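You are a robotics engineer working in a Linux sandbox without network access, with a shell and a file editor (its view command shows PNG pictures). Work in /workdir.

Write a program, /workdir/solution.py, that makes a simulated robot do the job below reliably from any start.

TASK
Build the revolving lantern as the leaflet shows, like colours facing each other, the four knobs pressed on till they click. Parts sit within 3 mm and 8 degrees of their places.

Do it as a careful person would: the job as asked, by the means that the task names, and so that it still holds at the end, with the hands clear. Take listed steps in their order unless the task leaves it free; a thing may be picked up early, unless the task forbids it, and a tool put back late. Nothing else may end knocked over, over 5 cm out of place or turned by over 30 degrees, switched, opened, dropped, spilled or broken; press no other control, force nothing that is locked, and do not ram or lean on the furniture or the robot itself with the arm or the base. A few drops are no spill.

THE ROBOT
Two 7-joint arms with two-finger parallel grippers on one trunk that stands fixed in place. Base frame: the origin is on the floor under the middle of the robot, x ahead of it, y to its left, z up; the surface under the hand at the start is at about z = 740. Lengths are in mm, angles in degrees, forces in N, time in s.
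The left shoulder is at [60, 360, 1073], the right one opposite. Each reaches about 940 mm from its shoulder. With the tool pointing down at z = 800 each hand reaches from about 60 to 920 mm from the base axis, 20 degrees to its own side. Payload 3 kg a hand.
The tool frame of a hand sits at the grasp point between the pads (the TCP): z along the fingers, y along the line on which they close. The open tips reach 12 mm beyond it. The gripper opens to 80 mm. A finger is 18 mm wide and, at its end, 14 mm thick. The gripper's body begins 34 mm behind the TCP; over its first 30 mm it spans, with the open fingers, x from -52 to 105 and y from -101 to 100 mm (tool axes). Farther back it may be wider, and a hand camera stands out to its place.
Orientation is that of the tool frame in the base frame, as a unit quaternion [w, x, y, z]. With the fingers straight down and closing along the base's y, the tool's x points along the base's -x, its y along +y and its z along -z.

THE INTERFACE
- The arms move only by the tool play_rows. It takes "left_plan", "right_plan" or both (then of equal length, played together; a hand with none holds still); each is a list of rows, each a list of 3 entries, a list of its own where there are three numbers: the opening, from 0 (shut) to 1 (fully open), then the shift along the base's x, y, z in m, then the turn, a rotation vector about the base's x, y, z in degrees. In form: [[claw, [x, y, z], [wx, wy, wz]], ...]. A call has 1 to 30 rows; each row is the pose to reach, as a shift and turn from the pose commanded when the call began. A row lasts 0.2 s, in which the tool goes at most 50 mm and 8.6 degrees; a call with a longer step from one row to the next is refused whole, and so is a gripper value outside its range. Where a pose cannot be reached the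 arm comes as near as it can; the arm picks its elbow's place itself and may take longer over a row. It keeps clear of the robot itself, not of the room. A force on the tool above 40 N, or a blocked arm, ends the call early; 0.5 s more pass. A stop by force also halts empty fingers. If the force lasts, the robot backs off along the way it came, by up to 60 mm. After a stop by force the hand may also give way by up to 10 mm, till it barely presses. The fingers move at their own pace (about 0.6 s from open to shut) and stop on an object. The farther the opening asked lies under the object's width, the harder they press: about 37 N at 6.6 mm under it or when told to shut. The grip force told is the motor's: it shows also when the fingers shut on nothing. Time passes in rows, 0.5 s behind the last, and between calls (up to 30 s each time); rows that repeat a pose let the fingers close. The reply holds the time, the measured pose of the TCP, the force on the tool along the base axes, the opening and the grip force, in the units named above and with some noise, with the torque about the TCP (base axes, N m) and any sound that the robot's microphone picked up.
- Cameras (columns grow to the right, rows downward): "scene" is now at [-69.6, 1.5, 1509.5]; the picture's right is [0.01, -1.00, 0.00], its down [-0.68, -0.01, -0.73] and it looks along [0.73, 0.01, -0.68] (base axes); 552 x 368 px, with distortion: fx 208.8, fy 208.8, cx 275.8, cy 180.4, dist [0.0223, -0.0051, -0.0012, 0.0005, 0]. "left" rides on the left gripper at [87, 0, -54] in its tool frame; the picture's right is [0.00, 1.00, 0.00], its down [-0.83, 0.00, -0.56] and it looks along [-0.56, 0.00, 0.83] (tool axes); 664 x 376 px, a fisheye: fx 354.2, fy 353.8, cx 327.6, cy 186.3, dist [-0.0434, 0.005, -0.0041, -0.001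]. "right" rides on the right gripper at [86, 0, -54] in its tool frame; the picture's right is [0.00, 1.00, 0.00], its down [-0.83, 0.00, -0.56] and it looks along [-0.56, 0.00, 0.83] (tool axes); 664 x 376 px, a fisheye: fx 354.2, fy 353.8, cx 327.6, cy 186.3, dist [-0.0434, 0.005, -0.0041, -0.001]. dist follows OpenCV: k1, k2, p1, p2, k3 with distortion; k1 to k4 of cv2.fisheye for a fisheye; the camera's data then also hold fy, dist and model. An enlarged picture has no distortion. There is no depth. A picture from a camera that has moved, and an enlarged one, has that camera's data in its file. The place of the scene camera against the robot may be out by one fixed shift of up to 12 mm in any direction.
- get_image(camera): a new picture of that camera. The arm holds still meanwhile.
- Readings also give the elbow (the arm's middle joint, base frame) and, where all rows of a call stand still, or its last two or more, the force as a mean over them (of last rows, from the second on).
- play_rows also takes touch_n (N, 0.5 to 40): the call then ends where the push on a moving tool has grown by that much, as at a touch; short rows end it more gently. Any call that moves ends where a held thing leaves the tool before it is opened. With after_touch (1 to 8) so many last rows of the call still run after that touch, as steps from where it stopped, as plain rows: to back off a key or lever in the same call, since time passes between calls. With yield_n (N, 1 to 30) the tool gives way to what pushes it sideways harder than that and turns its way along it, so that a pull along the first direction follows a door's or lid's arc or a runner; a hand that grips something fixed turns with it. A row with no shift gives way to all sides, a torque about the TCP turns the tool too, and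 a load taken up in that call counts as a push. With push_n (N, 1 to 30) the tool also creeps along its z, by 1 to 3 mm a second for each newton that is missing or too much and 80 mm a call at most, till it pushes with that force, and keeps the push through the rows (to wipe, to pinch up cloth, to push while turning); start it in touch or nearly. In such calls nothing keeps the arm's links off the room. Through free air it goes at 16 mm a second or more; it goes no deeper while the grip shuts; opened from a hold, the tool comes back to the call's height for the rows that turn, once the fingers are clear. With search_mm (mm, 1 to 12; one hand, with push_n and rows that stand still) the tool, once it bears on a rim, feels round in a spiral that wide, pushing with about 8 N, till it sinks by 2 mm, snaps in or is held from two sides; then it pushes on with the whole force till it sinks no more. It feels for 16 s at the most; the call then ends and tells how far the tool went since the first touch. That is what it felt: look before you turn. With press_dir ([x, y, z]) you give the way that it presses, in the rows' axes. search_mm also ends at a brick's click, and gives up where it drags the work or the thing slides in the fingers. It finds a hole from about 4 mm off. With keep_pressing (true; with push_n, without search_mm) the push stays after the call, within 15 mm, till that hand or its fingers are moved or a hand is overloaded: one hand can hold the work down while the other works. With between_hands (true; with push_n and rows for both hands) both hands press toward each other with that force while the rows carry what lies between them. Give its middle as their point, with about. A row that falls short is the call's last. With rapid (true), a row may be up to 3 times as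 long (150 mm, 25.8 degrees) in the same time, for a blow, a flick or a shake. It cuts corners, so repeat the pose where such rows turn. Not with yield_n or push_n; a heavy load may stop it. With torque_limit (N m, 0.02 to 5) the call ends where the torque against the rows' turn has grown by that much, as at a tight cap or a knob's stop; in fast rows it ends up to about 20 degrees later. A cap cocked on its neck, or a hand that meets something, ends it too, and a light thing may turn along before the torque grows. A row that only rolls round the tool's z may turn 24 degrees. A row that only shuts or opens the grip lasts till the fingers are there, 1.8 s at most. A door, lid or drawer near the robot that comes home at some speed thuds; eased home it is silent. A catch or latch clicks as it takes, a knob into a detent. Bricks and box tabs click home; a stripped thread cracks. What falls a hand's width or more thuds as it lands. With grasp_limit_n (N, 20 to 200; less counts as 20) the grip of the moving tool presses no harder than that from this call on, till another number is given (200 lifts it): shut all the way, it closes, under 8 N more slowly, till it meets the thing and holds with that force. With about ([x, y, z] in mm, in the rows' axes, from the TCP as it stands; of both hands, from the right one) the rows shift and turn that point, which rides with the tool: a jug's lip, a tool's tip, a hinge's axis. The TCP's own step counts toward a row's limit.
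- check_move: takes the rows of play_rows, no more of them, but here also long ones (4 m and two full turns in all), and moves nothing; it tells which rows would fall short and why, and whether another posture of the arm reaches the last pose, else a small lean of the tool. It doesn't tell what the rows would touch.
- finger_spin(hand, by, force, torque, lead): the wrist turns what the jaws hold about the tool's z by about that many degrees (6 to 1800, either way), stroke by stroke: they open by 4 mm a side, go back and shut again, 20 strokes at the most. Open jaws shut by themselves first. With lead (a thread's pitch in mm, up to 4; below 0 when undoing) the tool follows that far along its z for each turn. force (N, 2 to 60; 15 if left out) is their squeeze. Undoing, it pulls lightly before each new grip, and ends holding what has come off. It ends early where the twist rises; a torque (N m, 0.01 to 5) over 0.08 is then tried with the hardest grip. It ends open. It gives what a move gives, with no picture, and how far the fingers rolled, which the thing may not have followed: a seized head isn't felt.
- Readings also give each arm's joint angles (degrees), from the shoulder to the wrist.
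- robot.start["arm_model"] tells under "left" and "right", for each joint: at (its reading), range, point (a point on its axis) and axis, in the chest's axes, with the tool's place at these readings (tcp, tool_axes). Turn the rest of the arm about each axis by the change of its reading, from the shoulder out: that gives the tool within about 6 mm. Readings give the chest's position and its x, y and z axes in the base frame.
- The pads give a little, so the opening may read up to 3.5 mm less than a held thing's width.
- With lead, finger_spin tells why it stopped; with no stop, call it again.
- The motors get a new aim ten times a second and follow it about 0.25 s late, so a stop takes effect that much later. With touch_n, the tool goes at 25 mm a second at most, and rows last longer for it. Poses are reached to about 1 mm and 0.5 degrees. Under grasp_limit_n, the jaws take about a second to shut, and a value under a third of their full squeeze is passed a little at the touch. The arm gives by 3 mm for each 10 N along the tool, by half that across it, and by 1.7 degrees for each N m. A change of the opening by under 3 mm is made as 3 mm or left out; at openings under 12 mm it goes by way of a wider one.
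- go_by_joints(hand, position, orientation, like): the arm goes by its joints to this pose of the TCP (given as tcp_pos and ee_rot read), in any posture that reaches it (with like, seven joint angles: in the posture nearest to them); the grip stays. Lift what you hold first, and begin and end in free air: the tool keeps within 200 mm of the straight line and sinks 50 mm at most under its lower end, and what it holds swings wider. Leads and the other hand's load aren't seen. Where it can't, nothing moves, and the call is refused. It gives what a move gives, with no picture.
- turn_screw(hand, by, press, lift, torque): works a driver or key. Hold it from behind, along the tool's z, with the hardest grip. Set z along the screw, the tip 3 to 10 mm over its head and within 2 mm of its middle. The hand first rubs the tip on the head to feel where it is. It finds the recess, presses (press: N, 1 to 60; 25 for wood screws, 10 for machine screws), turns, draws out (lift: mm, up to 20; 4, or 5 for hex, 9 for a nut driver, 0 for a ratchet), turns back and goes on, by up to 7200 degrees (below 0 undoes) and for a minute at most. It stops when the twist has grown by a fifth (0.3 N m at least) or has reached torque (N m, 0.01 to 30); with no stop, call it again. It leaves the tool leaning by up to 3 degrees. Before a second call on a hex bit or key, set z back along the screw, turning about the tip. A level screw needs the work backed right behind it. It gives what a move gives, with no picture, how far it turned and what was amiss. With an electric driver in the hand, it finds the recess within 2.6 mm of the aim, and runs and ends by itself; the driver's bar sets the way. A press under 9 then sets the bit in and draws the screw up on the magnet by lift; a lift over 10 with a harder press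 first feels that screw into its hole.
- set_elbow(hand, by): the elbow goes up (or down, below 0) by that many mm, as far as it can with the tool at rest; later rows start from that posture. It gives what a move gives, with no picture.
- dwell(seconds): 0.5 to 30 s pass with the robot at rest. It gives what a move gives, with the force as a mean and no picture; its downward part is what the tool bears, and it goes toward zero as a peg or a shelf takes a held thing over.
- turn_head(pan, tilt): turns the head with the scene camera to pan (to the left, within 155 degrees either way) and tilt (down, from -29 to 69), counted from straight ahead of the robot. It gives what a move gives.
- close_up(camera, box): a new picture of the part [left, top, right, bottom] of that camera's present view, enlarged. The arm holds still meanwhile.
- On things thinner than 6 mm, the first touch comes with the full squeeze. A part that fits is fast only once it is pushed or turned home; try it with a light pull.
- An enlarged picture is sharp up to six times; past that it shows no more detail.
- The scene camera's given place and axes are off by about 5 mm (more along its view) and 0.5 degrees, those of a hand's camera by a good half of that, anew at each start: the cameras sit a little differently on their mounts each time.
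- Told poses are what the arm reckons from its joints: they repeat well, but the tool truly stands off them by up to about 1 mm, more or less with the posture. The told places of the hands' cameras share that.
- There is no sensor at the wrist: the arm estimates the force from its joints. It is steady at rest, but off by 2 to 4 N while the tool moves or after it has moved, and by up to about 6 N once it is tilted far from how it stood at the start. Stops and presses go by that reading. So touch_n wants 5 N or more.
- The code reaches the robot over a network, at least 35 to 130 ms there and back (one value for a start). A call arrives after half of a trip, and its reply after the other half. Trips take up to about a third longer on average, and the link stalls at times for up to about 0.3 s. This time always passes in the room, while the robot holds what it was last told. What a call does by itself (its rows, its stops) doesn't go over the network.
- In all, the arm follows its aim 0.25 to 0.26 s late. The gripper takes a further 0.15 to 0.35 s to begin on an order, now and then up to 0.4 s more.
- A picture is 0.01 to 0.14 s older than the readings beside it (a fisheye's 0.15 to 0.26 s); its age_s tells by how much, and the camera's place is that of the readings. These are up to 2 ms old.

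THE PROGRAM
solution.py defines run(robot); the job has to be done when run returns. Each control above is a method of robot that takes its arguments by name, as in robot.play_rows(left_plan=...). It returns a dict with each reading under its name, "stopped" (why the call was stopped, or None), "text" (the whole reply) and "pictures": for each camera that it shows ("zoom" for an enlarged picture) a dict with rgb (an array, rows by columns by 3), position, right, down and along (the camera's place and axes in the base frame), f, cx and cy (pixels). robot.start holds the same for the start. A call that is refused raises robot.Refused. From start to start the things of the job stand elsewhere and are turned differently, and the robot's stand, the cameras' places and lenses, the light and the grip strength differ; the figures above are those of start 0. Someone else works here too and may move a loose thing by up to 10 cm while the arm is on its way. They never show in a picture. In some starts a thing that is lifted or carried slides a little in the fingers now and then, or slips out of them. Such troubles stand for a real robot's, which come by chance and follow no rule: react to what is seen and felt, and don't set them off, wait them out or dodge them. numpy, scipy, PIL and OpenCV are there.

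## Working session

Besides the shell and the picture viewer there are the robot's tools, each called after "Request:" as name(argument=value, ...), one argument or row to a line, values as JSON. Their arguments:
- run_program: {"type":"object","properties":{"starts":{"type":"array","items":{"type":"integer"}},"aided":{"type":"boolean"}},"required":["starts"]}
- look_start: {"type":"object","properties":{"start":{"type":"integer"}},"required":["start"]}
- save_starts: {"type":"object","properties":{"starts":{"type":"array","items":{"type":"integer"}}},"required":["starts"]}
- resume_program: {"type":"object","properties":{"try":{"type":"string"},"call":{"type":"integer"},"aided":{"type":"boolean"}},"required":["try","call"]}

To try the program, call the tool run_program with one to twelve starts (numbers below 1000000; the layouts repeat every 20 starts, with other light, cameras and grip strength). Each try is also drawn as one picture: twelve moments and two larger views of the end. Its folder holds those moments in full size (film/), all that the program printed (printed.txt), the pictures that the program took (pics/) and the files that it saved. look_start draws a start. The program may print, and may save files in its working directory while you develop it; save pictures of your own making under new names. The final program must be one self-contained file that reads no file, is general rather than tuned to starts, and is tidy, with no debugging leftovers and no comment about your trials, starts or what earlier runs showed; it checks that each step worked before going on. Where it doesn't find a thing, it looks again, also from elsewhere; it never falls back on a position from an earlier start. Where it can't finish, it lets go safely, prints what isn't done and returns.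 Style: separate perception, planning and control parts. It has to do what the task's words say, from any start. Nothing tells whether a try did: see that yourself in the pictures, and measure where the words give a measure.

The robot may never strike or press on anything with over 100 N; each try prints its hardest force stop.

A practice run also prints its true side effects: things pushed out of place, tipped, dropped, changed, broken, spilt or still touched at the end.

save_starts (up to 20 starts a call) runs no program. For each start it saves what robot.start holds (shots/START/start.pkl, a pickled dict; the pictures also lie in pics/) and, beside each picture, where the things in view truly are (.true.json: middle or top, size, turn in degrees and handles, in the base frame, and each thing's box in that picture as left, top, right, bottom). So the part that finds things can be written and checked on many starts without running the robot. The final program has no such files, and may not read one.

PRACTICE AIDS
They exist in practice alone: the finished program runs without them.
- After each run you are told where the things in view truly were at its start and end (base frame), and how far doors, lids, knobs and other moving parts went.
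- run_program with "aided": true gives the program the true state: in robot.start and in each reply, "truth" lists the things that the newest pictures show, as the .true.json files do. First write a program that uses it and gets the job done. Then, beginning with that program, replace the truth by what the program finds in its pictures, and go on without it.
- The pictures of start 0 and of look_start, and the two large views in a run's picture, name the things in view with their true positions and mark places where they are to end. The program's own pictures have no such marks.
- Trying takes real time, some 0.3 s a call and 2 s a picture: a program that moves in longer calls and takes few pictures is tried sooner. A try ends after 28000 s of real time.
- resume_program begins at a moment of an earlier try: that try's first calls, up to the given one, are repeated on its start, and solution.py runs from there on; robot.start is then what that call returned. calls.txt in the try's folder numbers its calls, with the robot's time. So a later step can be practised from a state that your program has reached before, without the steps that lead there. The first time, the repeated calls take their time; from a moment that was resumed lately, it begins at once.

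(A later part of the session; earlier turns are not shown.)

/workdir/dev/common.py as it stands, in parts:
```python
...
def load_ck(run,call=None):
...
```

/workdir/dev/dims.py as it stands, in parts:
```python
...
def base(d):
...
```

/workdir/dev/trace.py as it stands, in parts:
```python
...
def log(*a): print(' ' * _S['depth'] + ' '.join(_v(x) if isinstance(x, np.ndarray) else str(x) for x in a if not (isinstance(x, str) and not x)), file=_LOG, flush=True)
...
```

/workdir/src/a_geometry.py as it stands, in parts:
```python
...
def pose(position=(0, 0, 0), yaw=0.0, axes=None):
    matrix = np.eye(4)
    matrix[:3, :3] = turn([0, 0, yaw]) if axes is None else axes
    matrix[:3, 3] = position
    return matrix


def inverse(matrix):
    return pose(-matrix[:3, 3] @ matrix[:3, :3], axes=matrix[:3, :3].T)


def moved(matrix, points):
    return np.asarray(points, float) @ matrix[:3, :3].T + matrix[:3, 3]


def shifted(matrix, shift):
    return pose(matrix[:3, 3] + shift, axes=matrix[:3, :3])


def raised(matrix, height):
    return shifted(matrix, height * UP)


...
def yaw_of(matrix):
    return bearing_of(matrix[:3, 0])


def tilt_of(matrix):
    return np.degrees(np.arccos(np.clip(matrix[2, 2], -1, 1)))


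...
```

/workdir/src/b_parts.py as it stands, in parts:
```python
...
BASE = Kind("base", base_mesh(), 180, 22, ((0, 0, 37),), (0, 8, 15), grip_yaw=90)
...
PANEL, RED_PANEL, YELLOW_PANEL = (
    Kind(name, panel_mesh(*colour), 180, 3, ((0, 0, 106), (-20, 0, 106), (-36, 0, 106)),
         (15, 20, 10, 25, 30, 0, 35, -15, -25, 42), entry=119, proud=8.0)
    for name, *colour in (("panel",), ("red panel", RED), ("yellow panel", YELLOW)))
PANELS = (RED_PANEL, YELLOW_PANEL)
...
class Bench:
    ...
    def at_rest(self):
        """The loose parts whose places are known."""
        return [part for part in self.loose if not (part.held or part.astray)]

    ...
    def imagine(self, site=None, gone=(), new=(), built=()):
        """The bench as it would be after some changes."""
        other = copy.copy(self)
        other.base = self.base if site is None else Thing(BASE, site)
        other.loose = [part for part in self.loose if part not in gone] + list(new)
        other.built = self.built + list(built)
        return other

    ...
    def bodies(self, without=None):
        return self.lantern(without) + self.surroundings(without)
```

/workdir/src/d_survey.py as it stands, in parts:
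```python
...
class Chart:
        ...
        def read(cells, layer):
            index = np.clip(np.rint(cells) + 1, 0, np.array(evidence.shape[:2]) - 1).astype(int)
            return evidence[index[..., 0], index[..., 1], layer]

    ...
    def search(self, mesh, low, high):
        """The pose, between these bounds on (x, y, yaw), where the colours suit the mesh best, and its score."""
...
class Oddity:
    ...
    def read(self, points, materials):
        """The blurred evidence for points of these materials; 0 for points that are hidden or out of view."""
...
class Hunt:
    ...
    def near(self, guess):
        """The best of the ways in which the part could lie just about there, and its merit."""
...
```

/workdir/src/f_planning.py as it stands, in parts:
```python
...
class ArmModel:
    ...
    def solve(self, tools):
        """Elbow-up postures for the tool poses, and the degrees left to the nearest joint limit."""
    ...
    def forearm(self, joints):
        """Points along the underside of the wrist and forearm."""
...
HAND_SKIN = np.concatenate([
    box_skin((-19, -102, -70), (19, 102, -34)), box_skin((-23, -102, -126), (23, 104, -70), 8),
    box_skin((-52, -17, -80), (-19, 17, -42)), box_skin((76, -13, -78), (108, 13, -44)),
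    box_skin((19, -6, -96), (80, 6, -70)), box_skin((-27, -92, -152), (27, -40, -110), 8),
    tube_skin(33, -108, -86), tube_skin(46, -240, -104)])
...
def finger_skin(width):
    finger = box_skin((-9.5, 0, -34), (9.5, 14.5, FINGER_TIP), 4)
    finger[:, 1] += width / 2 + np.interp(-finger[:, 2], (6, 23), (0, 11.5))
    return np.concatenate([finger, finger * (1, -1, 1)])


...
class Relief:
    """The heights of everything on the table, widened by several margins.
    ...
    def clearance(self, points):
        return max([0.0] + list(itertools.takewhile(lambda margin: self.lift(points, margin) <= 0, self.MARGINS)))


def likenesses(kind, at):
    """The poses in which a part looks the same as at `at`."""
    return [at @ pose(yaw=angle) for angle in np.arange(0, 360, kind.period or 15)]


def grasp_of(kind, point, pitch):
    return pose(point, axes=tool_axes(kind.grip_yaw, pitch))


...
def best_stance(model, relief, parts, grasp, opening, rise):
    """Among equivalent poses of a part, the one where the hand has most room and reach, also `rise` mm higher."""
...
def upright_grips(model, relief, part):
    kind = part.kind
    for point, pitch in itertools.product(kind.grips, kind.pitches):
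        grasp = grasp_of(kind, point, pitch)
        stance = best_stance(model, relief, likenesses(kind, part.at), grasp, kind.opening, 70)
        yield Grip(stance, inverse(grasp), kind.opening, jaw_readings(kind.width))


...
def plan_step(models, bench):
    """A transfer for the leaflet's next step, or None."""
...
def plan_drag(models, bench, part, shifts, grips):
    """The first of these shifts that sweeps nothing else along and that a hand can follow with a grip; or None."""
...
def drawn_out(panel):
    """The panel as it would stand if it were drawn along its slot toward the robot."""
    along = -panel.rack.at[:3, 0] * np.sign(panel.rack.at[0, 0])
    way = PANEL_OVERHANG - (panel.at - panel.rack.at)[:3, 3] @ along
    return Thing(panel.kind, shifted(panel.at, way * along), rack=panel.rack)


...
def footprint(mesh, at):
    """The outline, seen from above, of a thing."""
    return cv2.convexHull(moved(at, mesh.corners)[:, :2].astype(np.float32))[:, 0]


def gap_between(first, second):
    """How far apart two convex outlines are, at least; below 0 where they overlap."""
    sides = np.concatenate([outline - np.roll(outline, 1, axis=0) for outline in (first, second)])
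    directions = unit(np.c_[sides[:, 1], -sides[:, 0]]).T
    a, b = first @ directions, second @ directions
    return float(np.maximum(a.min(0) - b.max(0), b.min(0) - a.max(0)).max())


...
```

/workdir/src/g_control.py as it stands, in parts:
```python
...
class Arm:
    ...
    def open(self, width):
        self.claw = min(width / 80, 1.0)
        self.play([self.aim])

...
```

View /tmp/m.png

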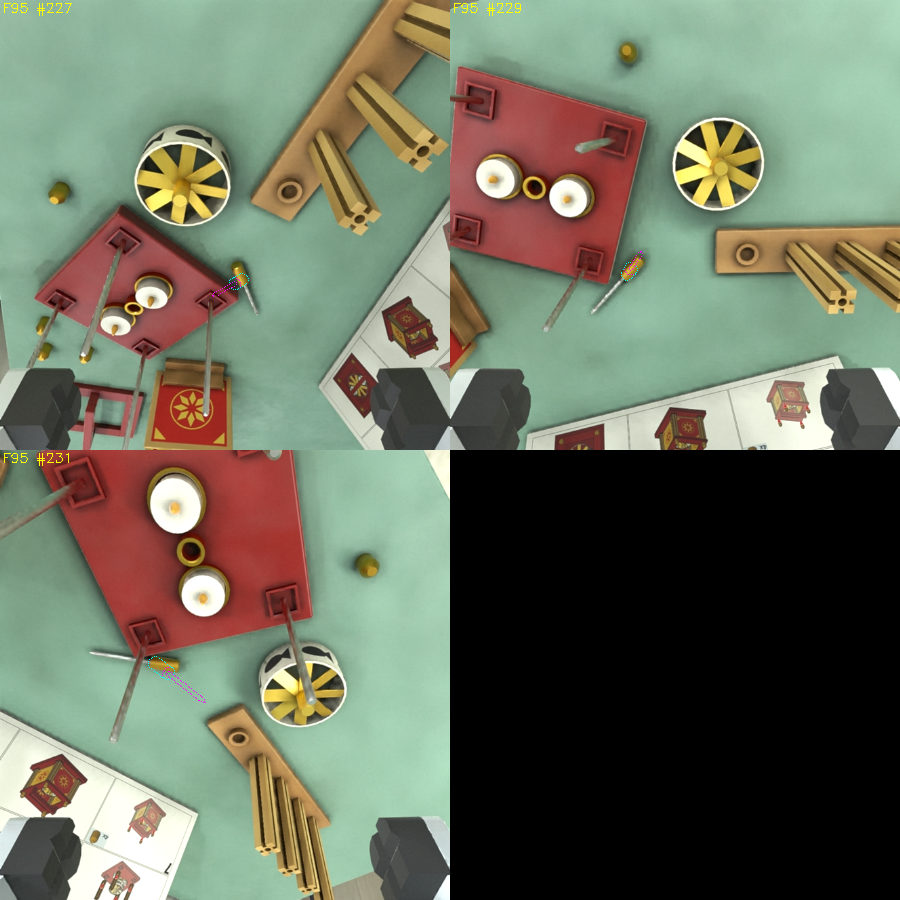

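```bash
cd /workdir; for s in 4 8 12 15 9 18 2; do echo "== $s"; sed 's/ *||.*//' runs/031_start$s/log.txt | awk '/slide_base/{p=1} /== CK/{p=0} p' | grep -E "slide_base|lantern \[[0-9]+, [0-9]+\]|c0.00|SETBACK" | sed 's/^ *//; s/sup//; s/ 0.0 / 0 /g' | cut -c1-112; done
```

```text
== 4
slide_base [708.4 57.0 740.0|-3.0 t0.0]
F29 lantern [78, 79]  0.85 d (-0.1 -0.5 0 0.0 0 -0.3) [786.3 82.6 740.0|-3.3 t0.0]
#82 L n2 c0.00 (0.0 0 0.0) grasp=20.0 > (786.5 82.8 777.0) w21.9 F(-2 0 1)
#83 L n16 c0.00 (-77.9 -25.5 0.0) > (708.5 57.7 775.8) w21.1 F(-0 0 -0)
F32 lantern [86, 87]  0.09 d (0.6 -0.2 0 0.0 0 0.0) [709.1 57.4 740.0|-3.2 t0.0]
F35 lantern [86, 87]  0.81 d (0 4.9 0 0.0 0 -17.5) [708.5 62.5 740.0|-20.7 t0.0]
slide_base [721.5 36.5 740.0|-20.7 t0.0]
F38 lantern [89, 90]  0.82 d (-0.2 0 0 0.0 0 -0.1) [708.3 62.5 740.0|-20.9 t0.0]
#93 L n2 c0.00 (0.0 0 0.0) grasp=20.0 > (708.6 62.7 776.6) w21.9 F(2 0 1)
#94 L n7 c0.00 (13.2 -26.0 0.0) > (720.8 36.4 774.9) w21.9 F(-3 1 0)
F41 lantern [97, 98]  0.83 d (0.8 4.7 0 0.0 0 2.3) [721.6 41.1 740.0|-18.6 t0.0]
== 8
slide_base [663.5 68.2 740.0|6.5 t0.0]
F29 lantern [89, 90]  0.68 d (-1.1 -0.3 0 0.0 0 0) [753.4 80.9 740.0|6.5 t0.0]
#93 L n2 c0.00 (0.0 0 0.0) grasp=20.0 > (696.0 8.9 904.9) w5.7 F(1 0 0)
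#94 L n18 c0.00 (-89.9 -12.7 0.0) > (606.6 -3.6 905.4) w5.7 F(0 -1 0)
F32 lantern [97, 98]  0.05 d (0.6 0.2 0 0 0 0.8) [663.5 68.4 740.0|7.3 t0.0]
F35 lantern [97, 98]  0.04 d (6.7 -4.5 0 0.0 0 -4.1) [669.7 63.8 740.0|2.4 t0.0]
SETBACK the lantern is not where it stood
slide_base [665.6 61.3 740.0|-19.5 t0.0]
F42 lantern [121, 122]  0.77 d (0.7 -0.7 0 0 -0.1) [692.3 34.6 740.0|-19.5 t0.0]
#125 L n2 c0.00 (0.0 0 0.0) grasp=20.0 > (691.6 34.7 776.6) w22.0 F(-4 -1 1)
#126 L n9 c0.00 (-26.7 26.7 0.0) > (666.3 61.0 776.6) w22.0 F(-2 0 -1)
F45 lantern [129, 130]  0.75 d (0.8 -3.7 0 0 3.7) [667.1 57.3 740.0|-15.9 t0.0]
== 12
slide_base [719.2 64.8 740.0|-12.3 t0.0]
F33 lantern [104, 105]  0.82 d (-1.2 -0.3 0 0 0 -0.3) [796.0 64.5 740.0|-12.6 t0.0]
#108 L n2 c0.00 (0.0 0 0.0) grasp=20.0 > (718.3 14.8 905.1) w5.7 F(2 -4 -1)
#109 L n15 c0.00 (-76.8 0.3 0.0) > (644.1 16.9 905.1) w5.7 F(7 -1 -1)
F36 lantern [112, 113]  0.06 d (0.2 0.4 0 0.0 0 0.1) [721.6 67.0 740.0|-12.5 t0.0]
F39 lantern [112, 113]  0.80 d (10.7 -20.4 0 0.0 0 -14.2) [732.2 46.2 740.0|-26.8 t0.0]
slide_base [693.2 59.2 740.0|-26.8 t0.0]
F50 lantern [149, 150]  0.85 d (-0.2 -0.2 0 0 0 0.1) [732.0 46.0 740.0|-26.7 t0.0]
#153 L n2 c0.00 (0.0 0 0.0) grasp=20.0 > (731.5 46.4 776.9) w22.0 F(0 2 1)
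#154 L n9 c0.00 (-38.8 13.2 0.0) > (694.7 58.7 776.8) w22.0 F(6 -1 -0)
F53 lantern [157, 158]  0.85 d (0.7 0.7 0 0 0 -1.3) [695.4 59.2 740.0|-28.0 t0.0]
== 15
slide_base [716.3 9.0 740.0|3.0 t0.0]
F21 lantern [59, 60]  0.89 d (0.4 -0.9 0 0 0 0.3) [716.7 47.1 740.0|3.3 t0.0]
#63 L n2 c0.00 (0.0 0 0.0) grasp=20.0 > (716.5 47.5 776.3) w21.8 F(1 -1 0)
#64 L n9 c0.00 (-0.4 -38.1 0.0) > (716.3 9.0 776.3) w21.8 F(1 1 -2)
F24 lantern [67, 68]  0.88 d (1.3 2.4 0 0 0 -2.8) [717.6 11.5 740.0|0.4 t0.0]
slide_base [717.3 38.6 740.0|-0.0 t0.0]
F175 lantern [308, 309]  0.69 d (-1.2 -1.0 0 0.0 0 -0.3) [716.1 11.6 740.0|-0.3 t0.0]
#312 L n2 c0.00 (0.0 0 0.0) grasp=20.0 > (651.4 76.8 905.7) w5.9 F(0 0 2)
#313 L n7 c0.00 (1.2 27.0 0.0) > (652.1 102.4 905.6) w5.9 F(-2 -3 2)
F178 lantern [316, 317]  0.17 d (-2.0 -0.2 0 0 0 -1.5) [714.5 36.9 740.0|-1.8 t0.0]
F181 lantern [316, 317]  0.53 d (-11.8 -9.7 0 0.0 0 -9.9) [704.8 27.3 740.0|-10.2 t0.0]
== 9
slide_base [676.9 38.6 740.0|17.7 t0.0]
F21 lantern [54, 55]  0.85 d (-0.2 0.6 0 0 0.1) [780.6 26.2 740.0|17.8 t0.0]
#58 L n2 c0.00 (0.0 0 0.0) grasp=20.0 > (780.9 26.2 776.8) w22.0 F(0 0 0)
#59 L n20 c0.00 (-103.8 12.4 0.0) > (677.4 39.0 775.7) w21.4 F(4 1 0)
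F24 lantern [62, 63]  0.11 d (-0.2 -2.2 0 0.0 0.6) [677.2 36.9 740.0|18.4 t0.0]
F27 lantern [62, 63]  0.78 d (1.7 -7.0 0 0 0 10.9) [679.1 32.0 740.0|28.6 t0.0]
slide_base [653.0 44.7 740.0|28.9 t0.0]
F48 lantern [162, 163]  0.31 d (-5.9 -0.8 0 0 0 -0.4) [673.1 30.9 740.0|28.6 t0.0]
F51 lantern [162, 163]  0.79 d (-9.4 -2.6 0 0 -6.6) [669.6 29.1 740.0|22.3 t0.0]
#166 L n2 c0.00 (0.0 0 0.0) grasp=20.0 > (670.3 29.1 777.2) w22.0 F(-0 1 2)
#167 L n6 c0.00 (-16.6 15.6 0.0) > (653.4 44.5 776.4) w22.0 F(4 -1 1)
F54 lantern [170, 171]  0.76 d (1.0 -2.7 0 0 0.8) [654.3 41.8 740.0|23.0 t0.0]
== 18
slide_base [670.6 34.4 740.0|19.3 t0.0]
F29 lantern [86, 87]  0.85 d (0.2 1.0 0 0 0.0) [787.8 61.5 740.0|19.3 t0.0]
#90 L n2 c0.00 (0.0 0 0.0) grasp=20.0 > (788.1 61.8 777.2) w21.8 F(2 2 -1)
#91 L n23 c0.00 (-117.2 -27.0 0.0) > (670.5 34.2 776.8) w21.8 F(1 -1 -2)
F32 lantern [94, 95]  0.85 d (-0.3 -1.2 0 0 1.3) [670.2 33.0 740.0|20.6 t0.0]
== 2
slide_base [740.1 -8.5 740.0|-22.4 t0.0]
F17 lantern [39, 40]  0.62 d (0.6 1.7 0 0 -0.1) [740.7 19.3 740.0|-22.6 t0.0]
#43 L n2 c0.00 (0.0 0 0.0) grasp=20.0 > (741.0 19.1 776.7) w21.9 F(-1 -0 -1)
#44 L n7 c0.00 (-0.6 -27.7 0.0) > (740.6 -6.2 776.2) w21.9 F(-2 7 -1)
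F20 lantern [47, 48]  0.58 d (1.1 3.0 0 0 3.0) [741.7 -2.9 740.0|-19.6 t0.0]
```

```bash
cd /workdir; cat > dev/slides.py <<'E'
import re,sys,glob
for f in sorted(sum([glob.glob(f'runs/{p}*/log.txt') for p in sys.argv[1:]],[])):
    L=open(f).read().split('\n')
    for i,l in enumerate(L):
        if l.strip().startswith('slide_base'):
            B=[]
            for m in L[i+1:]:
                if m.startswith('== CK'): break
                B.append(m)
            k=next((j for j,m in enumerate(B) if 'grasp=' in m),None)
            if k is None: continue
            pos=lambda m:[float(x) for x in re.search(r'\[(-?[\d.]+) (-?[\d.]+) [\d.]+\|(-?[\d.]+)',m).groups()]
            two=lambda S:[m for m in S if re.search(r'lantern \[\d+, \d+\]',m)]
            a,b=two(B[:k]),two(B[k:])
            if not a or not b: continue
            s=pos(l); a,b=pos(a[-1]),pos(b[-1]); w=re.search(r' w([\d.]+)',B[k]).group(1); q=re.search(r'q\((.*?)\)',B[k]).group(1).split()
            print(f.split('/')[1],re.search(r'grasp=(\d+)',B[k]).group(1),'w'+w,'way %.0f %.0f err %.0f %.0f dyaw %.1f yaw %.0f'%(s[0]-a[0],s[1]-a[1],b[0]-s[0],b[1]-s[1],b[2]-a[2],a[2]),re.search(r'F\(.*?\)',B[k+1]).group(0),'q1,7',q[0],q[6])
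E
python3 dev/slides.py 018 020 021 023 024 031
```

```text
018_start1 200 w21.8 way -26 1 err 1 0 dyaw 0.8 yaw 5 F(3 2 0) q1,7 34 115
020_start3 200 w21.8 way -66 -26 err -1 4 dyaw -5.4 yaw 9 F(2 0 0) q1,7 29 118
020_start4 200 w21.8 way -79 -25 err 1 6 dyaw -8.1 yaw -3 F(2 0 1) q1,7 18 110
021_start10 200 w21.8 way -26 -13 err -0 4 dyaw -3.0 yaw -6 F(2 3 0) q1,7 24 112
021_start12 200 w21.8 way -78 0 err 2 3 dyaw -0.3 yaw -13 F(4 -0 0) q1,7 26 96
021_start2 200 w21.9 way 0 -26 err 1 5 dyaw 2.5 yaw -22 F(-0 5 -0) q1,7 24 96
021_start4 200 w21.8 way -81 -26 err 1 4 dyaw -4.8 yaw -3 F(1 1 0) q1,7 19 109
021_start8 200 w21.7 way -65 -26 err 0 2 dyaw -1.3 yaw 6 F(2 2 2) q1,7 28 114
021_start9 200 w21.8 way -104 12 err 1 -3 dyaw 4.0 yaw 18 F(1 -0 0) q1,7 31 -52
021_start9 200 w21.8 way 14 -40 err -6 9 dyaw -0.3 yaw 40 F(-2 5 0) q1,7 164 -171
023_start11 200 w21.8 way -26 -13 err 2 5 dyaw -0.7 yaw -36 F(2 1 1) q1,7 26 81
023_start13 200 w22.0 way -52 -39 err -22 7 dyaw -8.6 yaw -16 F(1 1 2) q1,7 25 94
023_start13 200 w22.0 way -26 0 err 2 0 dyaw -2.2 yaw -22 F(3 -1 1) q1,7 28 92
023_start15 200 w21.8 way 0 -39 err 0 5 dyaw 0.0 yaw 3 F(-1 4 2) q1,7 37 110
023_start16 200 w5.8 way -65 -39 err -2 9 dyaw 5.8 yaw -27 F(4 3 -0) q1,7 44 -6
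023_start17 200 w21.9 way -26 -13 err 1 2 dyaw -1.2 yaw -6 F(3 2 1) q1,7 35 104
023_start18 200 w21.8 way -117 -26 err -1 -1 dyaw 3.6 yaw 19 F(2 2 0) q1,7 16 -43
023_start19 200 w21.7 way -104 0 err 4 -3 dyaw 17.7 yaw 32 F(4 1 0) q1,7 11 -201
023_start20 200 w22.0 way -39 39 err 1 -4 dyaw 4.0 yaw 0 F(-4 -1 2) q1,7 35 111
023_start5 200 w21.7 way -104 -52 err -1 4 dyaw -5.5 yaw 14 F(1 2 -1) q1,7 16 -49
023_start7 200 w21.8 way -39 -65 err 1 8 dyaw -8.8 yaw 9 F(1 4 -1) q1,7 32 115
024_start14 200 w21.8 way -65 -25 err -2 1 dyaw -0.7 yaw 15 F(-1 1 -2) q1,7 32 -53
024_start15 200 w21.8 way -0 -38 err 2 12 dyaw -0.5 yaw 3 F(-0 -3 0) q1,7 33 113
024_start16 200 w21.8 way -13 -51 err 3 5 dyaw 2.2 yaw -25 F(-2 0 1) q1,7 20 91
024_start20 200 w22.0 way -39 40 err 1 -4 dyaw 5.4 yaw 0 F(3 -2 0) q1,7 25 119
024_start20 200 w22.0 way 0 -26 err 1 4 dyaw 0.6 yaw 6 F(2 3 1) q1,7 36 114
024_start7 200 w21.8 way -40 -65 err 1 2 dyaw -0.8 yaw 9 F(0 2 -3) q1,7 32 115
031_start11 20 w22.0 way -26 -12 err 3 5 dyaw -1.8 yaw -36 F(5 3 0) q1,7 37 73
031_start12 20 w5.7 way -77 0 err 13 -19 dyaw -14.2 yaw -13 F(7 -1 -1) q1,7 44 -4
031_start12 20 w22.0 way -39 13 err 2 0 dyaw -1.3 yaw -27 F(6 -1 -0) q1,7 39 78
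031_start15 20 w21.8 way -0 -38 err 1 2 dyaw -2.9 yaw 3 F(1 1 -2) q1,7 34 113
031_start15 20 w5.9 way 1 27 err -12 -11 dyaw -9.9 yaw -0 F(-2 -3 2) q1,7 18 1
031_start17 20 w21.9 way -26 -13 err 2 4 dyaw -1.5 yaw -6 F(5 1 1) q1,7 22 114
031_start18 20 w21.8 way -117 -27 err -0 -1 dyaw 1.3 yaw 19 F(1 -1 -2) q1,7 12 -41
031_start19 20 w22.0 way -104 1 err 5 -5 dyaw 4.4 yaw 32 F(1 -1 -1) q1,7 16 -24
031_start2 20 w21.9 way -1 -28 err 2 6 dyaw 3.0 yaw -23 F(-2 7 -1) q1,7 24 96
031_start3 20 w5.8 way -52 -65 err -0 -1 dyaw 0.1 yaw 9 F(2 3 0) q1,7 25 15
031_start4 20 w21.9 way -78 -26 err 0 6 dyaw -17.4 yaw -3 F(-0 0 -0) q1,7 17 111
031_start4 20 w21.9 way 13 -26 err 0 5 dyaw 2.3 yaw -21 F(-3 1 0) q1,7 24 94
031_start5 20 w22.0 way -103 -53 err -0 1 dyaw -1.5 yaw 14 F(1 -1 -3) q1,7 12 -47
031_start8 20 w5.7 way -90 -13 err 6 -4 dyaw -4.1 yaw 6 F(0 -1 0) q1,7 35 8
031_start8 20 w22.0 way -27 27 err 2 -4 dyaw 3.6 yaw -20 F(-2 0 -1) q1,7 25 99
031_start9 20 w22.0 way -104 12 err 2 -7 dyaw 10.8 yaw 18 F(4 1 0) q1,7 20 -50
031_start9 20 w22.0 way -17 16 err 1 -3 dyaw 0.7 yaw 22 F(4 -1 1) q1,7 22 -34
```

```bash
cd /workdir; cat dev/common.py | sed -n 14,40p; grep -B3 -m1 "slide_base" runs/031_start{3,8,12}/log.txt | grep CK; cat > /tmp/t1.py <<'E'
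exec(open('/workdir/dev/common.py').read())
import subprocess
for s in (3,8,12):
    L=open(f'runs/031_start{s}/log.txt').read().split('\n'); i=next(i for i,l in enumerate(L) if 'slide_base' in l); c=int([l for l in L[:i] if l.startswith('== CK')][-1].split()[2])
    job=load_ck(f'031_start{s}',c); b=job.bench; R=Relief(b.bodies())
    for m in job.models:
        for pitch in (0,8,15,22,-8):
            out=[]
            for like in likenesses(BASE,pose())+[pose(yaw=90),pose(yaw=270)]:
                tool=b.base.at@like@grasp_of(BASE,BASE.grips[0],pitch)
                j,sp=m.solve([tool,raised(tool,60)]); skin=np.concatenate([HAND_SKIN,finger_skin(32)])
                out.append('sp%3.0f h%2.0f f%2.0f'%(sp.min(),R.clearance(moved(tool,skin)),R.clearance(m.forearm(j)[0])))
            print(s,m.side,pitch,' | '.join(out))
E
OMP_NUM_THREADS=1 python3 /tmp/t1.py
```

```text
def truth(s):
    seen={}
    for f in glob.glob(f'/workdir/shots/{s}/pics/*.true.json'):
        for t in json.load(open(f))['things']: seen[(t['name'],tuple(t['centre']))]=t
    return [(KINDS[t['name']],pose(t['centre'][:2]+[t['foot_top_z'][0]],t['yaw']+(0 if 'panel' in t['name'] else 90))) for t in seen.values()]
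def load_ck(run,call=None):
    d=glob.glob('/workdir/runs/'+run+'*')[0]
    if call is None: call=max(int(f.split('ck')[-1][:-4]) for f in glob.glob(d+'/ck*.pkl'))
    class U(pickle.Unpickler):
        def persistent_load(s,p):
            if p=='robot': return None
            if isinstance(p,str): return globals()[p]
            c=globals()[p[0]]; o=s.seen.setdefault(p[1],c.__new__(c))
            if p[2] is not None: vars(o).update(p[2])
            return o
    u=U(open(f'{d}/ck{call}.pkl','rb')); u.seen={}; return u.load()
runs/031_start3/log.txt-== CK 50 built 0 t103
runs/031_start8/log.txt-== CK 85 built 0 t197
runs/031_start12/log.txt-== CK 100 built 0 t229
3 left 0 sp  5 h 3 f18 | sp 21 h 3 f18 | sp 21 h 0 f18 | sp 21 h 0 f18
3 left 8 sp -0 h 3 f18 | sp 27 h 3 f 9 | sp  5 h 0 f18 | sp 31 h 0 f12
3 left 15 sp -5 h 0 f18 | sp 31 h 2 f 3 | sp-99 h 0 f18 | sp 37 h 0 f 9
3 left 22 sp-99 h 0 f18 | sp 33 h 0 f 3 | sp-99 h 0 f18 | sp 41 h 0 f 9
3 left -8 sp 11 h 3 f12 | sp 11 h 3 f18 | sp 31 h 0 f12 | sp  5 h 0 f18
3 right 0 sp-99 h 3 f 0 | sp-99 h 3 f 0 | sp-99 h 0 f 0 | sp-99 h 0 f 0
3 right 8 sp-99 h 3 f18 | sp-99 h 3 f 0 | sp-99 h 0 f 0 | sp  3 h 0 f18
3 right 15 sp -8 h 0 f 4 | sp-99 h 2 f 4 | sp-99 h 0 f 0 | sp 17 h 0 f18
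3 right 22 sp  0 h 0 f 3 | sp-99 h 0 f 0 | sp-99 h 0 f 0 | sp 25 h 0 f18
3 right -8 sp-99 h 3 f 0 | sp-99 h 3 f18 | sp  3 h 0 f18 | sp-99 h 0 f 0
8 left 0 sp  9 h 3 f18 | sp 29 h 3 f18 | sp 29 h 0 f18 | sp 29 h 0 f18
8 left 8 sp  4 h 3 f18 | sp 34 h 3 f12 | sp 17 h 0 f18 | sp 38 h 0 f12
8 left 15 sp  0 h 0 f18 | sp 37 h 0 f 6 | sp -1 h 0 f18 | sp 44 h 0 f 9
8 left 22 sp -4 h 0 f12 | sp 39 h 0 f 3 | sp-99 h 0 f18 | sp 46 h 0 f 9
8 left -8 sp 15 h 3 f12 | sp 23 h 3 f18 | sp 38 h 0 f12 | sp 17 h 0 f18
8 right 0 sp-99 h 3 f 3 | sp-99 h 3 f 0 | sp-99 h 0 f 3 | sp-99 h 0 f 3
8 right 8 sp-99 h 3 f 0 | sp-99 h 3 f 0 | sp-99 h 0 f 0 | sp -5 h 0 f12
8 right 15 sp-99 h 0 f 0 | sp-99 h 0 f 0 | sp-99 h 0 f 0 | sp 12 h 0 f12
8 right 22 sp -1 h 0 f 2 | sp-99 h 0 f 0 | sp-99 h 0 f 0 | sp 21 h 0 f18
8 right -8 sp-99 h 3 f 3 | sp-99 h 3 f 0 | sp -5 h 0 f12 | sp-99 h 0 f 0
12 left 0 sp  2 h 3 f18 | sp  2 h 3 f18 | sp  2 h 0 f18 | sp  2 h 0 f18
12 left 8 sp -5 h 3 f18 | sp  5 h 3 f18 | sp-99 h 0 f18 | sp 20 h 0 f18
12 left 15 sp-99 h 0 f 4 | sp  7 h 0 f12 | sp-99 h 0 f 0 | sp 29 h 0 f18
12 left 22 sp-99 h 0 f 6 | sp  7 h 0 f 6 | sp-99 h 0 f 0 | sp 35 h 0 f18
12 left -8 sp  5 h 3 f18 | sp -5 h 3 f18 | sp 20 h 0 f18 | sp-99 h 0 f18
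12 right 0 sp-99 h 3 f18 | sp-99 h 3 f 0 | sp-99 h 0 f18 | sp-99 h 0 f 2
12 right 8 sp-99 h 3 f 0 | sp-99 h 3 f 0 | sp-99 h 0 f 0 | sp-99 h 0 f 6
12 right 15 sp-99 h 0 f18 | sp-99 h 0 f 0 | sp-99 h 0 f 0 | sp-99 h 0 f18
12 right 22 sp-99 h 0 f 0 | sp-99 h 0 f 0 | sp-99 h 0 f 0 | sp-99 h 0 f 3
12 right -8 sp-99 h 3 f 0 | sp-99 h 3 f 0 | sp-99 h 0 f 0 | sp-99 h 0 f 0
```

```bash
cd /workdir; sed 's/ *||.*//' runs/031_start8/log.txt | grep -B3 -A34 -m1 "no grasp serves" | grep -v "^ *#" | cut -c1-130 | tail -22;  sed 's/ *||.*//' runs/031_start8/log.txt | grep -E "^ (pick|drag).*red" | cut -c1-130; grep HUNT runs/031_start19/log.txt | sed 's/.*merit//' | awk '$1>0.5' | cut -c1-90 | head -8; grep -h HUNT runs/02[4-9]*/log.txt runs/031_start{2,3,4,8,9,12,15}/log.txt | sed 's/.*HUNT //; s/\[[0-9, ]*\] merit//; s/ \[.*//' | sort | uniq | awk '{k=$1; if(NF==3)k=$1$2; a[k]=a[k]" "$NF} END{for(k in a)print k,a[k]}'; sed -n '/^class Hunt/,$p' src/d_survey.py
```

```text
== CK 358 built 9 t0
draw_base_near
== CK 358 built 9 t0
add_part
 SETBACK no grasp serves for the red panel
== CK 358 built 9 t0
look_round
== CK 360 built 9 t0
draw_base_near
== CK 360 built 9 t0
add_part
 SETBACK no grasp serves for the red panel
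== CK 360 built 9 t0
look_round
== CK 362 built 9 t0
draw_base_near
== CK 362 built 9 t0
add_part
 SETBACK no grasp serves for the red panel
== CK 362 built 9 t0
look_round
== CK 364 built 9 t0
 pick right red panel[850.9 -182.9 750.0|-25.5 t1.8] pitch 15 g(-0 0 106) o16 ease 0.98/0.96
 drag right red panel[891.9 -95.8 750.0|-25.4 t1.8] [875.2 -84.1 855.9|156.2 t42.1] o16 shift (-26.0 12.3 0.0)
 pick right red panel[865.4 -85.2 750.0|-25.3 t1.8] pitch 30 g(-0 0 106) o16 ease 0.36/0.53
 pick right red panel[867.9 -87.1 751.1|154.9 t3.6] pitch 35 g(0 0 106) o16 ease 0.35/0.31
 1.03 [539.6 -79.9 740.2|-96.4 t0.0] z (0 0.00 1.00) mid (539.6 -79.9 751.7)
 1.01 [539.6 -80.0 740.5|-101.0 t0.0] z (0.00 0.00 1.00) mid (539.6 -80.0 752.0)
 0.55 [872.7 -346.4 846.1|35.1 t31.8] z (0.10 0.52 0.85) mid (874.4 -337.8 860.4)
 0.80 [1035.7 -198.9 757.8|139.0 t90.0] z (0.99 -0.16 0) mid (1052.2 -201.6 757.8)
 0.80 [1036.8 -198.7 757.3|40.9 t90.0] z (0.99 -0.16 0.00) mid (1053.3 -201.4 757.3)
 0.60 [1047.8 -212.3 759.1|39.8 t90.0] z (0.22 0.97 0.00) mid (1051.5 -196.0 759.1)
 0.59 [1047.7 -211.9 759.5|-83.8 t90.0] z (0.21 0.98 0) mid (1051.3 -195.6 759.5)
 0.51 [897.4 -124.2 758.5|-83.7 t53.4] z (0.79 -0.15 0.60) mid (910.6 -126.8 768.5)
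spindle  0.58 0.59 1.11 1.12 1.13 1.14 1.15 1.16 1.17 1.18 1.19 1.20
redpanel  0.22 0.93 0.95 0.96 0.99
knob  1.00 1.02 1.05 1.16 1.22 1.24 1.31 1.38
post  1.06 1.08 1.09 1.10 1.11 1.12 1.13 1.14 1.15 1.17 1.31 1.32 1.33 1.34 1.35 1.36 1.37 1.38 1.39 1.40 1.41 1.42 1.44 1.45 1.46 1.47 1.48 1.49 1.50
class Hunt:
    """Finds a part that may lie anyhow, by what several views show that the known things do not explain."""

    def __init__(self, views, bench, part):
        self.views, self.bodies, self.kind = views, bench.bodies(part), part.kind
        self.niches = [at for at, _ in bench.niches(part.kind)]
        self.maps = [Oddity(view, self.bodies) for view in views]
        self.probes = Probes(part.kind.mesh, 300, standing=False)
        self.generator = np.random.default_rng(0)

    def _blur(self, length):
        for oddity in self.maps:
            oddity.blur(length)

    def _scores(self, centres, axes, count=None):
        probes, inverses = self.probes, axes.transpose(0, 2, 1)
        points = (probes.points[:count] - self.kind.mesh.centre) @ inverses + centres[:, None]
        normals, scores = probes.normals[:count] @ inverses, []
        for oddity in self.maps:
            weights = np.maximum(np.einsum("ijk,ik->ij", normals, unit(oddity.view.eye - centres)), 0)
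            scores.append(np.sum(weights * oddity.read(points, probes.materials[:count]), 1) / weights.sum(1))
        return np.mean(scores, axis=0) - np.maximum(TABLE_Z - 1.5 - points[..., 2].min(1), 0) / 20

    def _first_guesses(self, middle, reach, count=6000):
        """Poses all round the oddest places; many of them lie flat or stand upright."""
        ticks, generator = np.arange(-reach, reach, 6.0), self.generator
        places = np.stack(np.meshgrid(middle[0] + ticks, middle[1] + ticks, TABLE_Z + np.arange(8, 200, 8.0)), -1)
        places, commonest = places.reshape(-1, 3), np.bincount(self.probes.materials).argmax()
        values = np.mean([oddity.read(places, commonest) for oddity in self.maps], axis=0)
        places = places[np.argsort(-values)[:400]][generator.integers(400, size=count)]
        tilts = np.choose(generator.integers(4, size=count),
                          (0, 90, 90, np.degrees(np.arccos(generator.uniform(-1, 1, count)))))
        angles = np.c_[generator.uniform(0, 360, count), tilts, generator.uniform(0, 360, count)]
        axes = Rotation.from_euler("ZYZ", angles, degrees=True).as_matrix()
        return places + axes[:, :, 2] * generator.uniform(-0.4, 0.4, (count, 1)) * self.kind.height, axes

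    def _climb(self, centres, axes, widths):
        """Breeds the best poses in ever finer steps; gives the winner."""
        for width, kept in widths:
            self._blur(width / 2)
            best = np.argsort(-self._scores(centres, axes, 120))[:kept]
            parents = np.r_[best, best[self.generator.integers(len(best), size=1200)]]
            steps = self.generator.normal(size=(len(parents), 6)) * width * (np.arange(len(parents)) >= kept)[:, None]
            centres = centres[parents] + steps[:, :3]
            axes = turn(np.degrees(steps[:, 3:] / self.kind.mesh.radius)) @ axes[parents]
        best = self._scores(centres, axes).argmax()
        return pose(centres[best], axes=axes[best]) @ pose(-self.kind.mesh.centre)

    def _colour_score(self, at):
        self._blur(0)
        return self._scores(moved(at, [self.kind.mesh.centre]), at[None, :3, :3])[0]

    def _judge(self, guess, resting):
        """Lets the edges refine a guess; gives the pose and how well edges and colours together bear it out."""
        kind, middle = self.kind, guess @ pose(self.kind.mesh.centre)
        if resting:
            middle, spread = pose(middle[:3, 3]), (3, 3, 1, 0, 0, np.degrees(3 / kind.mesh.radius))
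        else:
            play = 2 + kind.mesh.radius / 16
            swing = np.degrees(play / kind.mesh.radius)
            spread = (play, play, play, swing, swing, 12 if kind.period else 0)
        fit = fit_pose(self.views, kind.mesh, guess, spread, middle, self.bodies)
        return fit.at, self._colour_score(fit.at) + 0.5 * fit.support + 0.08 * resting

    def near(self, guess):
        """The best of the ways in which the part could lie just about there, and its merit."""
        kind, centre = self.kind, self.kind.mesh.centre
        guesses = [self._climb(moved(start, [centre]), start[None, :3, :3], ((3, 30), (2, 20), (1, 10)))
                   for start in (guess, kind.end_for_end(guess))]
        middle, squat = moved(guesses[0], centre), kind.height < 3 * kind.span
        yaws = np.arange(0, 360, 30) if squat else [bearing_of(at[:3, 2]) for at in guesses]
        rests = [pose(middle, yaw) @ leaning(90) for yaw in yaws]
        rests += [pose(middle, yaw_of(guess) + yaw) for yaw in ((0, 30, 60) if kind is POST else (0,))]
        rests = [kind.resting(at @ pose(-centre)) for at in rests]
        rests = [at for at in rests if abs(moved(at, centre)[2] - middle[2]) < 4 + kind.height / 5]
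        rests += [at for at in self.niches if self._colour_score(at) > 0.15]
        if kind is POST:
            guesses = [levelled(guesses[0]) @ pose(yaw=roll) for roll in (0, 30, 60)]
        verdicts = [self._judge(at, False) for at in [guess] + guesses] + [self._judge(at, True) for at in rests]
        return max(verdicts, key=lambda verdict: verdict[1])

    def about(self, middle, reach=260.0):
        """Where the part most likely is within `reach` of a place, and the merit of that."""
        self._blur(3)
        return self.near(self._climb(*self._first_guesses(middle, reach), ((6, 200), (4, 100), (3, 50), (2, 25))))
```

```bash
cd /workdir; sed 's/ *||.*//' runs/031_start19/log.txt | grep -E "^(hunt|add_part|draw_base| pick| set_aside|  carry| slide)|SETBACK|HUNT.*merit (1|0\.[6-9])" | cut -c1-120 | head -24; cat > /tmp/t2.py <<'E'
exec(open('/workdir/dev/common.py').read())
import time
job=load_ck('031_start8',358); b=job.bench; M=job.models
print(b.base.at[:2,3],yaw_of(b.base.at),[(p.kind.name,p.at[:2,3].round(),p.rack is not None) for p in b.loose if p.kind in PANELS])
panel=[p for p in b.loose if p.kind is RED_PANEL][0]; near=drawn_out(panel); im=b.imagine(gone=[panel],new=[near])
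print('step',plan_step(M,im) is not None,'drag',plan_drag(M,b,panel,[(near.at-panel.at)[:3,3]],upright_grips) is not None)
R=Relief(b.bodies(without=panel))
for g in upright_grips(M[1],R,panel):
    if g.stance.ease>-1: print(inverse(g.hold)[:3,3].round(),round(tilt_of(g.stance.tool)),round(g.stance.ease,2))
E
OMP_NUM_THREADS=1 python3 /tmp/t2.py
```

```text
draw_base_near
 set_aside knob[685.1 172.3 740.0|0.0 t0.0]
  carry left knob[685.1 172.3 740.0|0.0 t0.0] pitch 0 g(0 0 18) o27 ease 1.00/1.00
draw_base_near
 set_aside knob[556.9 -7.7 740.0|-0.0 t0.0]
  carry right knob[556.9 -7.7 740.0|-0.0 t0.0] pitch 0 g(0 0 18) o27 ease 1.00/1.00
hunt knob[540.0 -80.0 740.0|-15.0 t0.0]
 F25 HUNT knob [72, 74, 76] merit 1.03 [539.6 -79.9 740.2|-96.4 t0.0] z (0 0.00 1.00) mid (539.6 -79.9 751.7)
 F26 HUNT knob [79, 82, 85] merit 1.01 [539.6 -80.0 740.5|-101.0 t0.0] z (0.00 0.00 1.00) mid (539.6 -80.0 752.0)
draw_base_near
 set_aside knob[581.9 53.3 740.0|-0.0 t0.0]
  carry left knob[581.9 53.3 740.0|-0.0 t0.0] pitch 0 g(0 0 18) o27 ease 1.00/1.00
draw_base_near
 slide_base [647.8 20.7 740.0|32.3 t0.0]
add_part
 pick left tea light[569.7 159.2 740.0|-0.0 t0.0] pitch 4 g(-0 0 22) o46 ease 1.00/0.32
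   SETBACK the tea light slipped out of the left hand
hunt tea light[673.8 -13.5 935.8|-53.3 t0.3]
 SETBACK the tea light is not to be found
hunt tea light[673.8 -13.5 935.8|-53.3 t0.3]
 SETBACK the tea light is not to be found
hunt tea light[872.7 -346.4 846.1|35.1 t31.8]
 F64 HUNT tea light [326, 329, 331] merit 0.80 [1035.7 -198.9 757.8|139.0 t90.0] z (0.99 -0.16 0) mid (1052.2 -201.6 757
 F65 HUNT tea light [326, 329, 331] merit 0.80 [1036.8 -198.7 757.3|40.9 t90.0] z (0.99 -0.16 0.00) mid (1053.3 -201.4 7
[667.1   57.78] -15.925703078705114 [('yellow panel', array([ 830., -226.]), True), ('yellow panel', array([ 871., -139.]), True), ('red panel', array([892., -96.]), True)]
step True drag False
[ -0.   0. 106.] 138 0.09
[-20.   0. 106.] 145 0.34
[-20.   0. 106.] 138 0.56
[-36.   0. 106.] 155 0.11
[-36.   0. 106.] 150 0.49
[-36.   0. 106.] 145 0.73
[-36.   0. 106.] 138 0.94
```

```bash
cd /workdir; cat >> /tmp/t2.py <<'E'
shift=(near.at-panel.at)[:3,3]; now=footprint(*panel.body); swept=cv2.convexHull(np.concatenate([now, now + shift[:2]]).astype(np.float32))[:, 0]
print([(t.kind.name,round(gap_between(swept,footprint(*t.body))),round(gap_between(now,footprint(*t.body)))) for t in [b.base]+b.fixtures+b.at_rest() if t not in (panel,panel.rack)])
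for g in upright_grips(M[1],R,panel):
    if g.stance.ease>0.1: print(inverse(g.hold)[:3,3].round(),round(tilt_of(g.stance.tool)),[round(best_stance(M[1],R,[shifted(panel.at,s*shift)],inverse(g.hold),g.opening,40).ease,2) for s in (0,.25,.5,.75,1)], yaw_of(g.stance.part), yaw_of(panel.at))
E
OMP_NUM_THREADS=1 python3 /tmp/t2.py | tail -7
```

```text
[('base', 82, 111), ('post rack', 305, 317), ('leaflet', 79, 79), ('top', 92, 115), ('knob', 261, 288), ('knob', 350, 378), ('knob', 371, 397), ('knob', 296, 315), ('yellow panel', 141, 141), ('yellow panel', 45, 45)]
[-20.   0. 106.] 145 [np.float64(0.34), np.float64(0.53), np.float64(0.7), np.float64(0.56), np.float64(-0.08)] -25.424727489020682 -25.424727489020682
[-20.   0. 106.] 138 [np.float64(0.56), np.float64(0.56), np.float64(0.91), np.float64(0.99), np.float64(-0.08)] -25.424727489020682 -25.424727489020682
[-36.   0. 106.] 155 [np.float64(0.11), np.float64(0.35), np.float64(0.13), np.float64(-0.29), np.float64(-0.29)] -25.424727489020682 -25.424727489020682
[-36.   0. 106.] 150 [np.float64(0.49), np.float64(0.56), np.float64(-0.08), np.float64(-0.29), np.float64(-0.29)] -25.424727489020682 -25.424727489020682
[-36.   0. 106.] 145 [np.float64(0.73), np.float64(0.56), np.float64(-0.29), np.float64(-0.29), np.float64(-0.29)] -25.424727489020682 -25.424727489020682
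[-36.   0. 106.] 138 [np.float64(0.94), np.float64(0.56), np.float64(-0.08), np.float64(-0.29), np.float64(-0.29)] -25.424727489020682 -25.424727489020682
```

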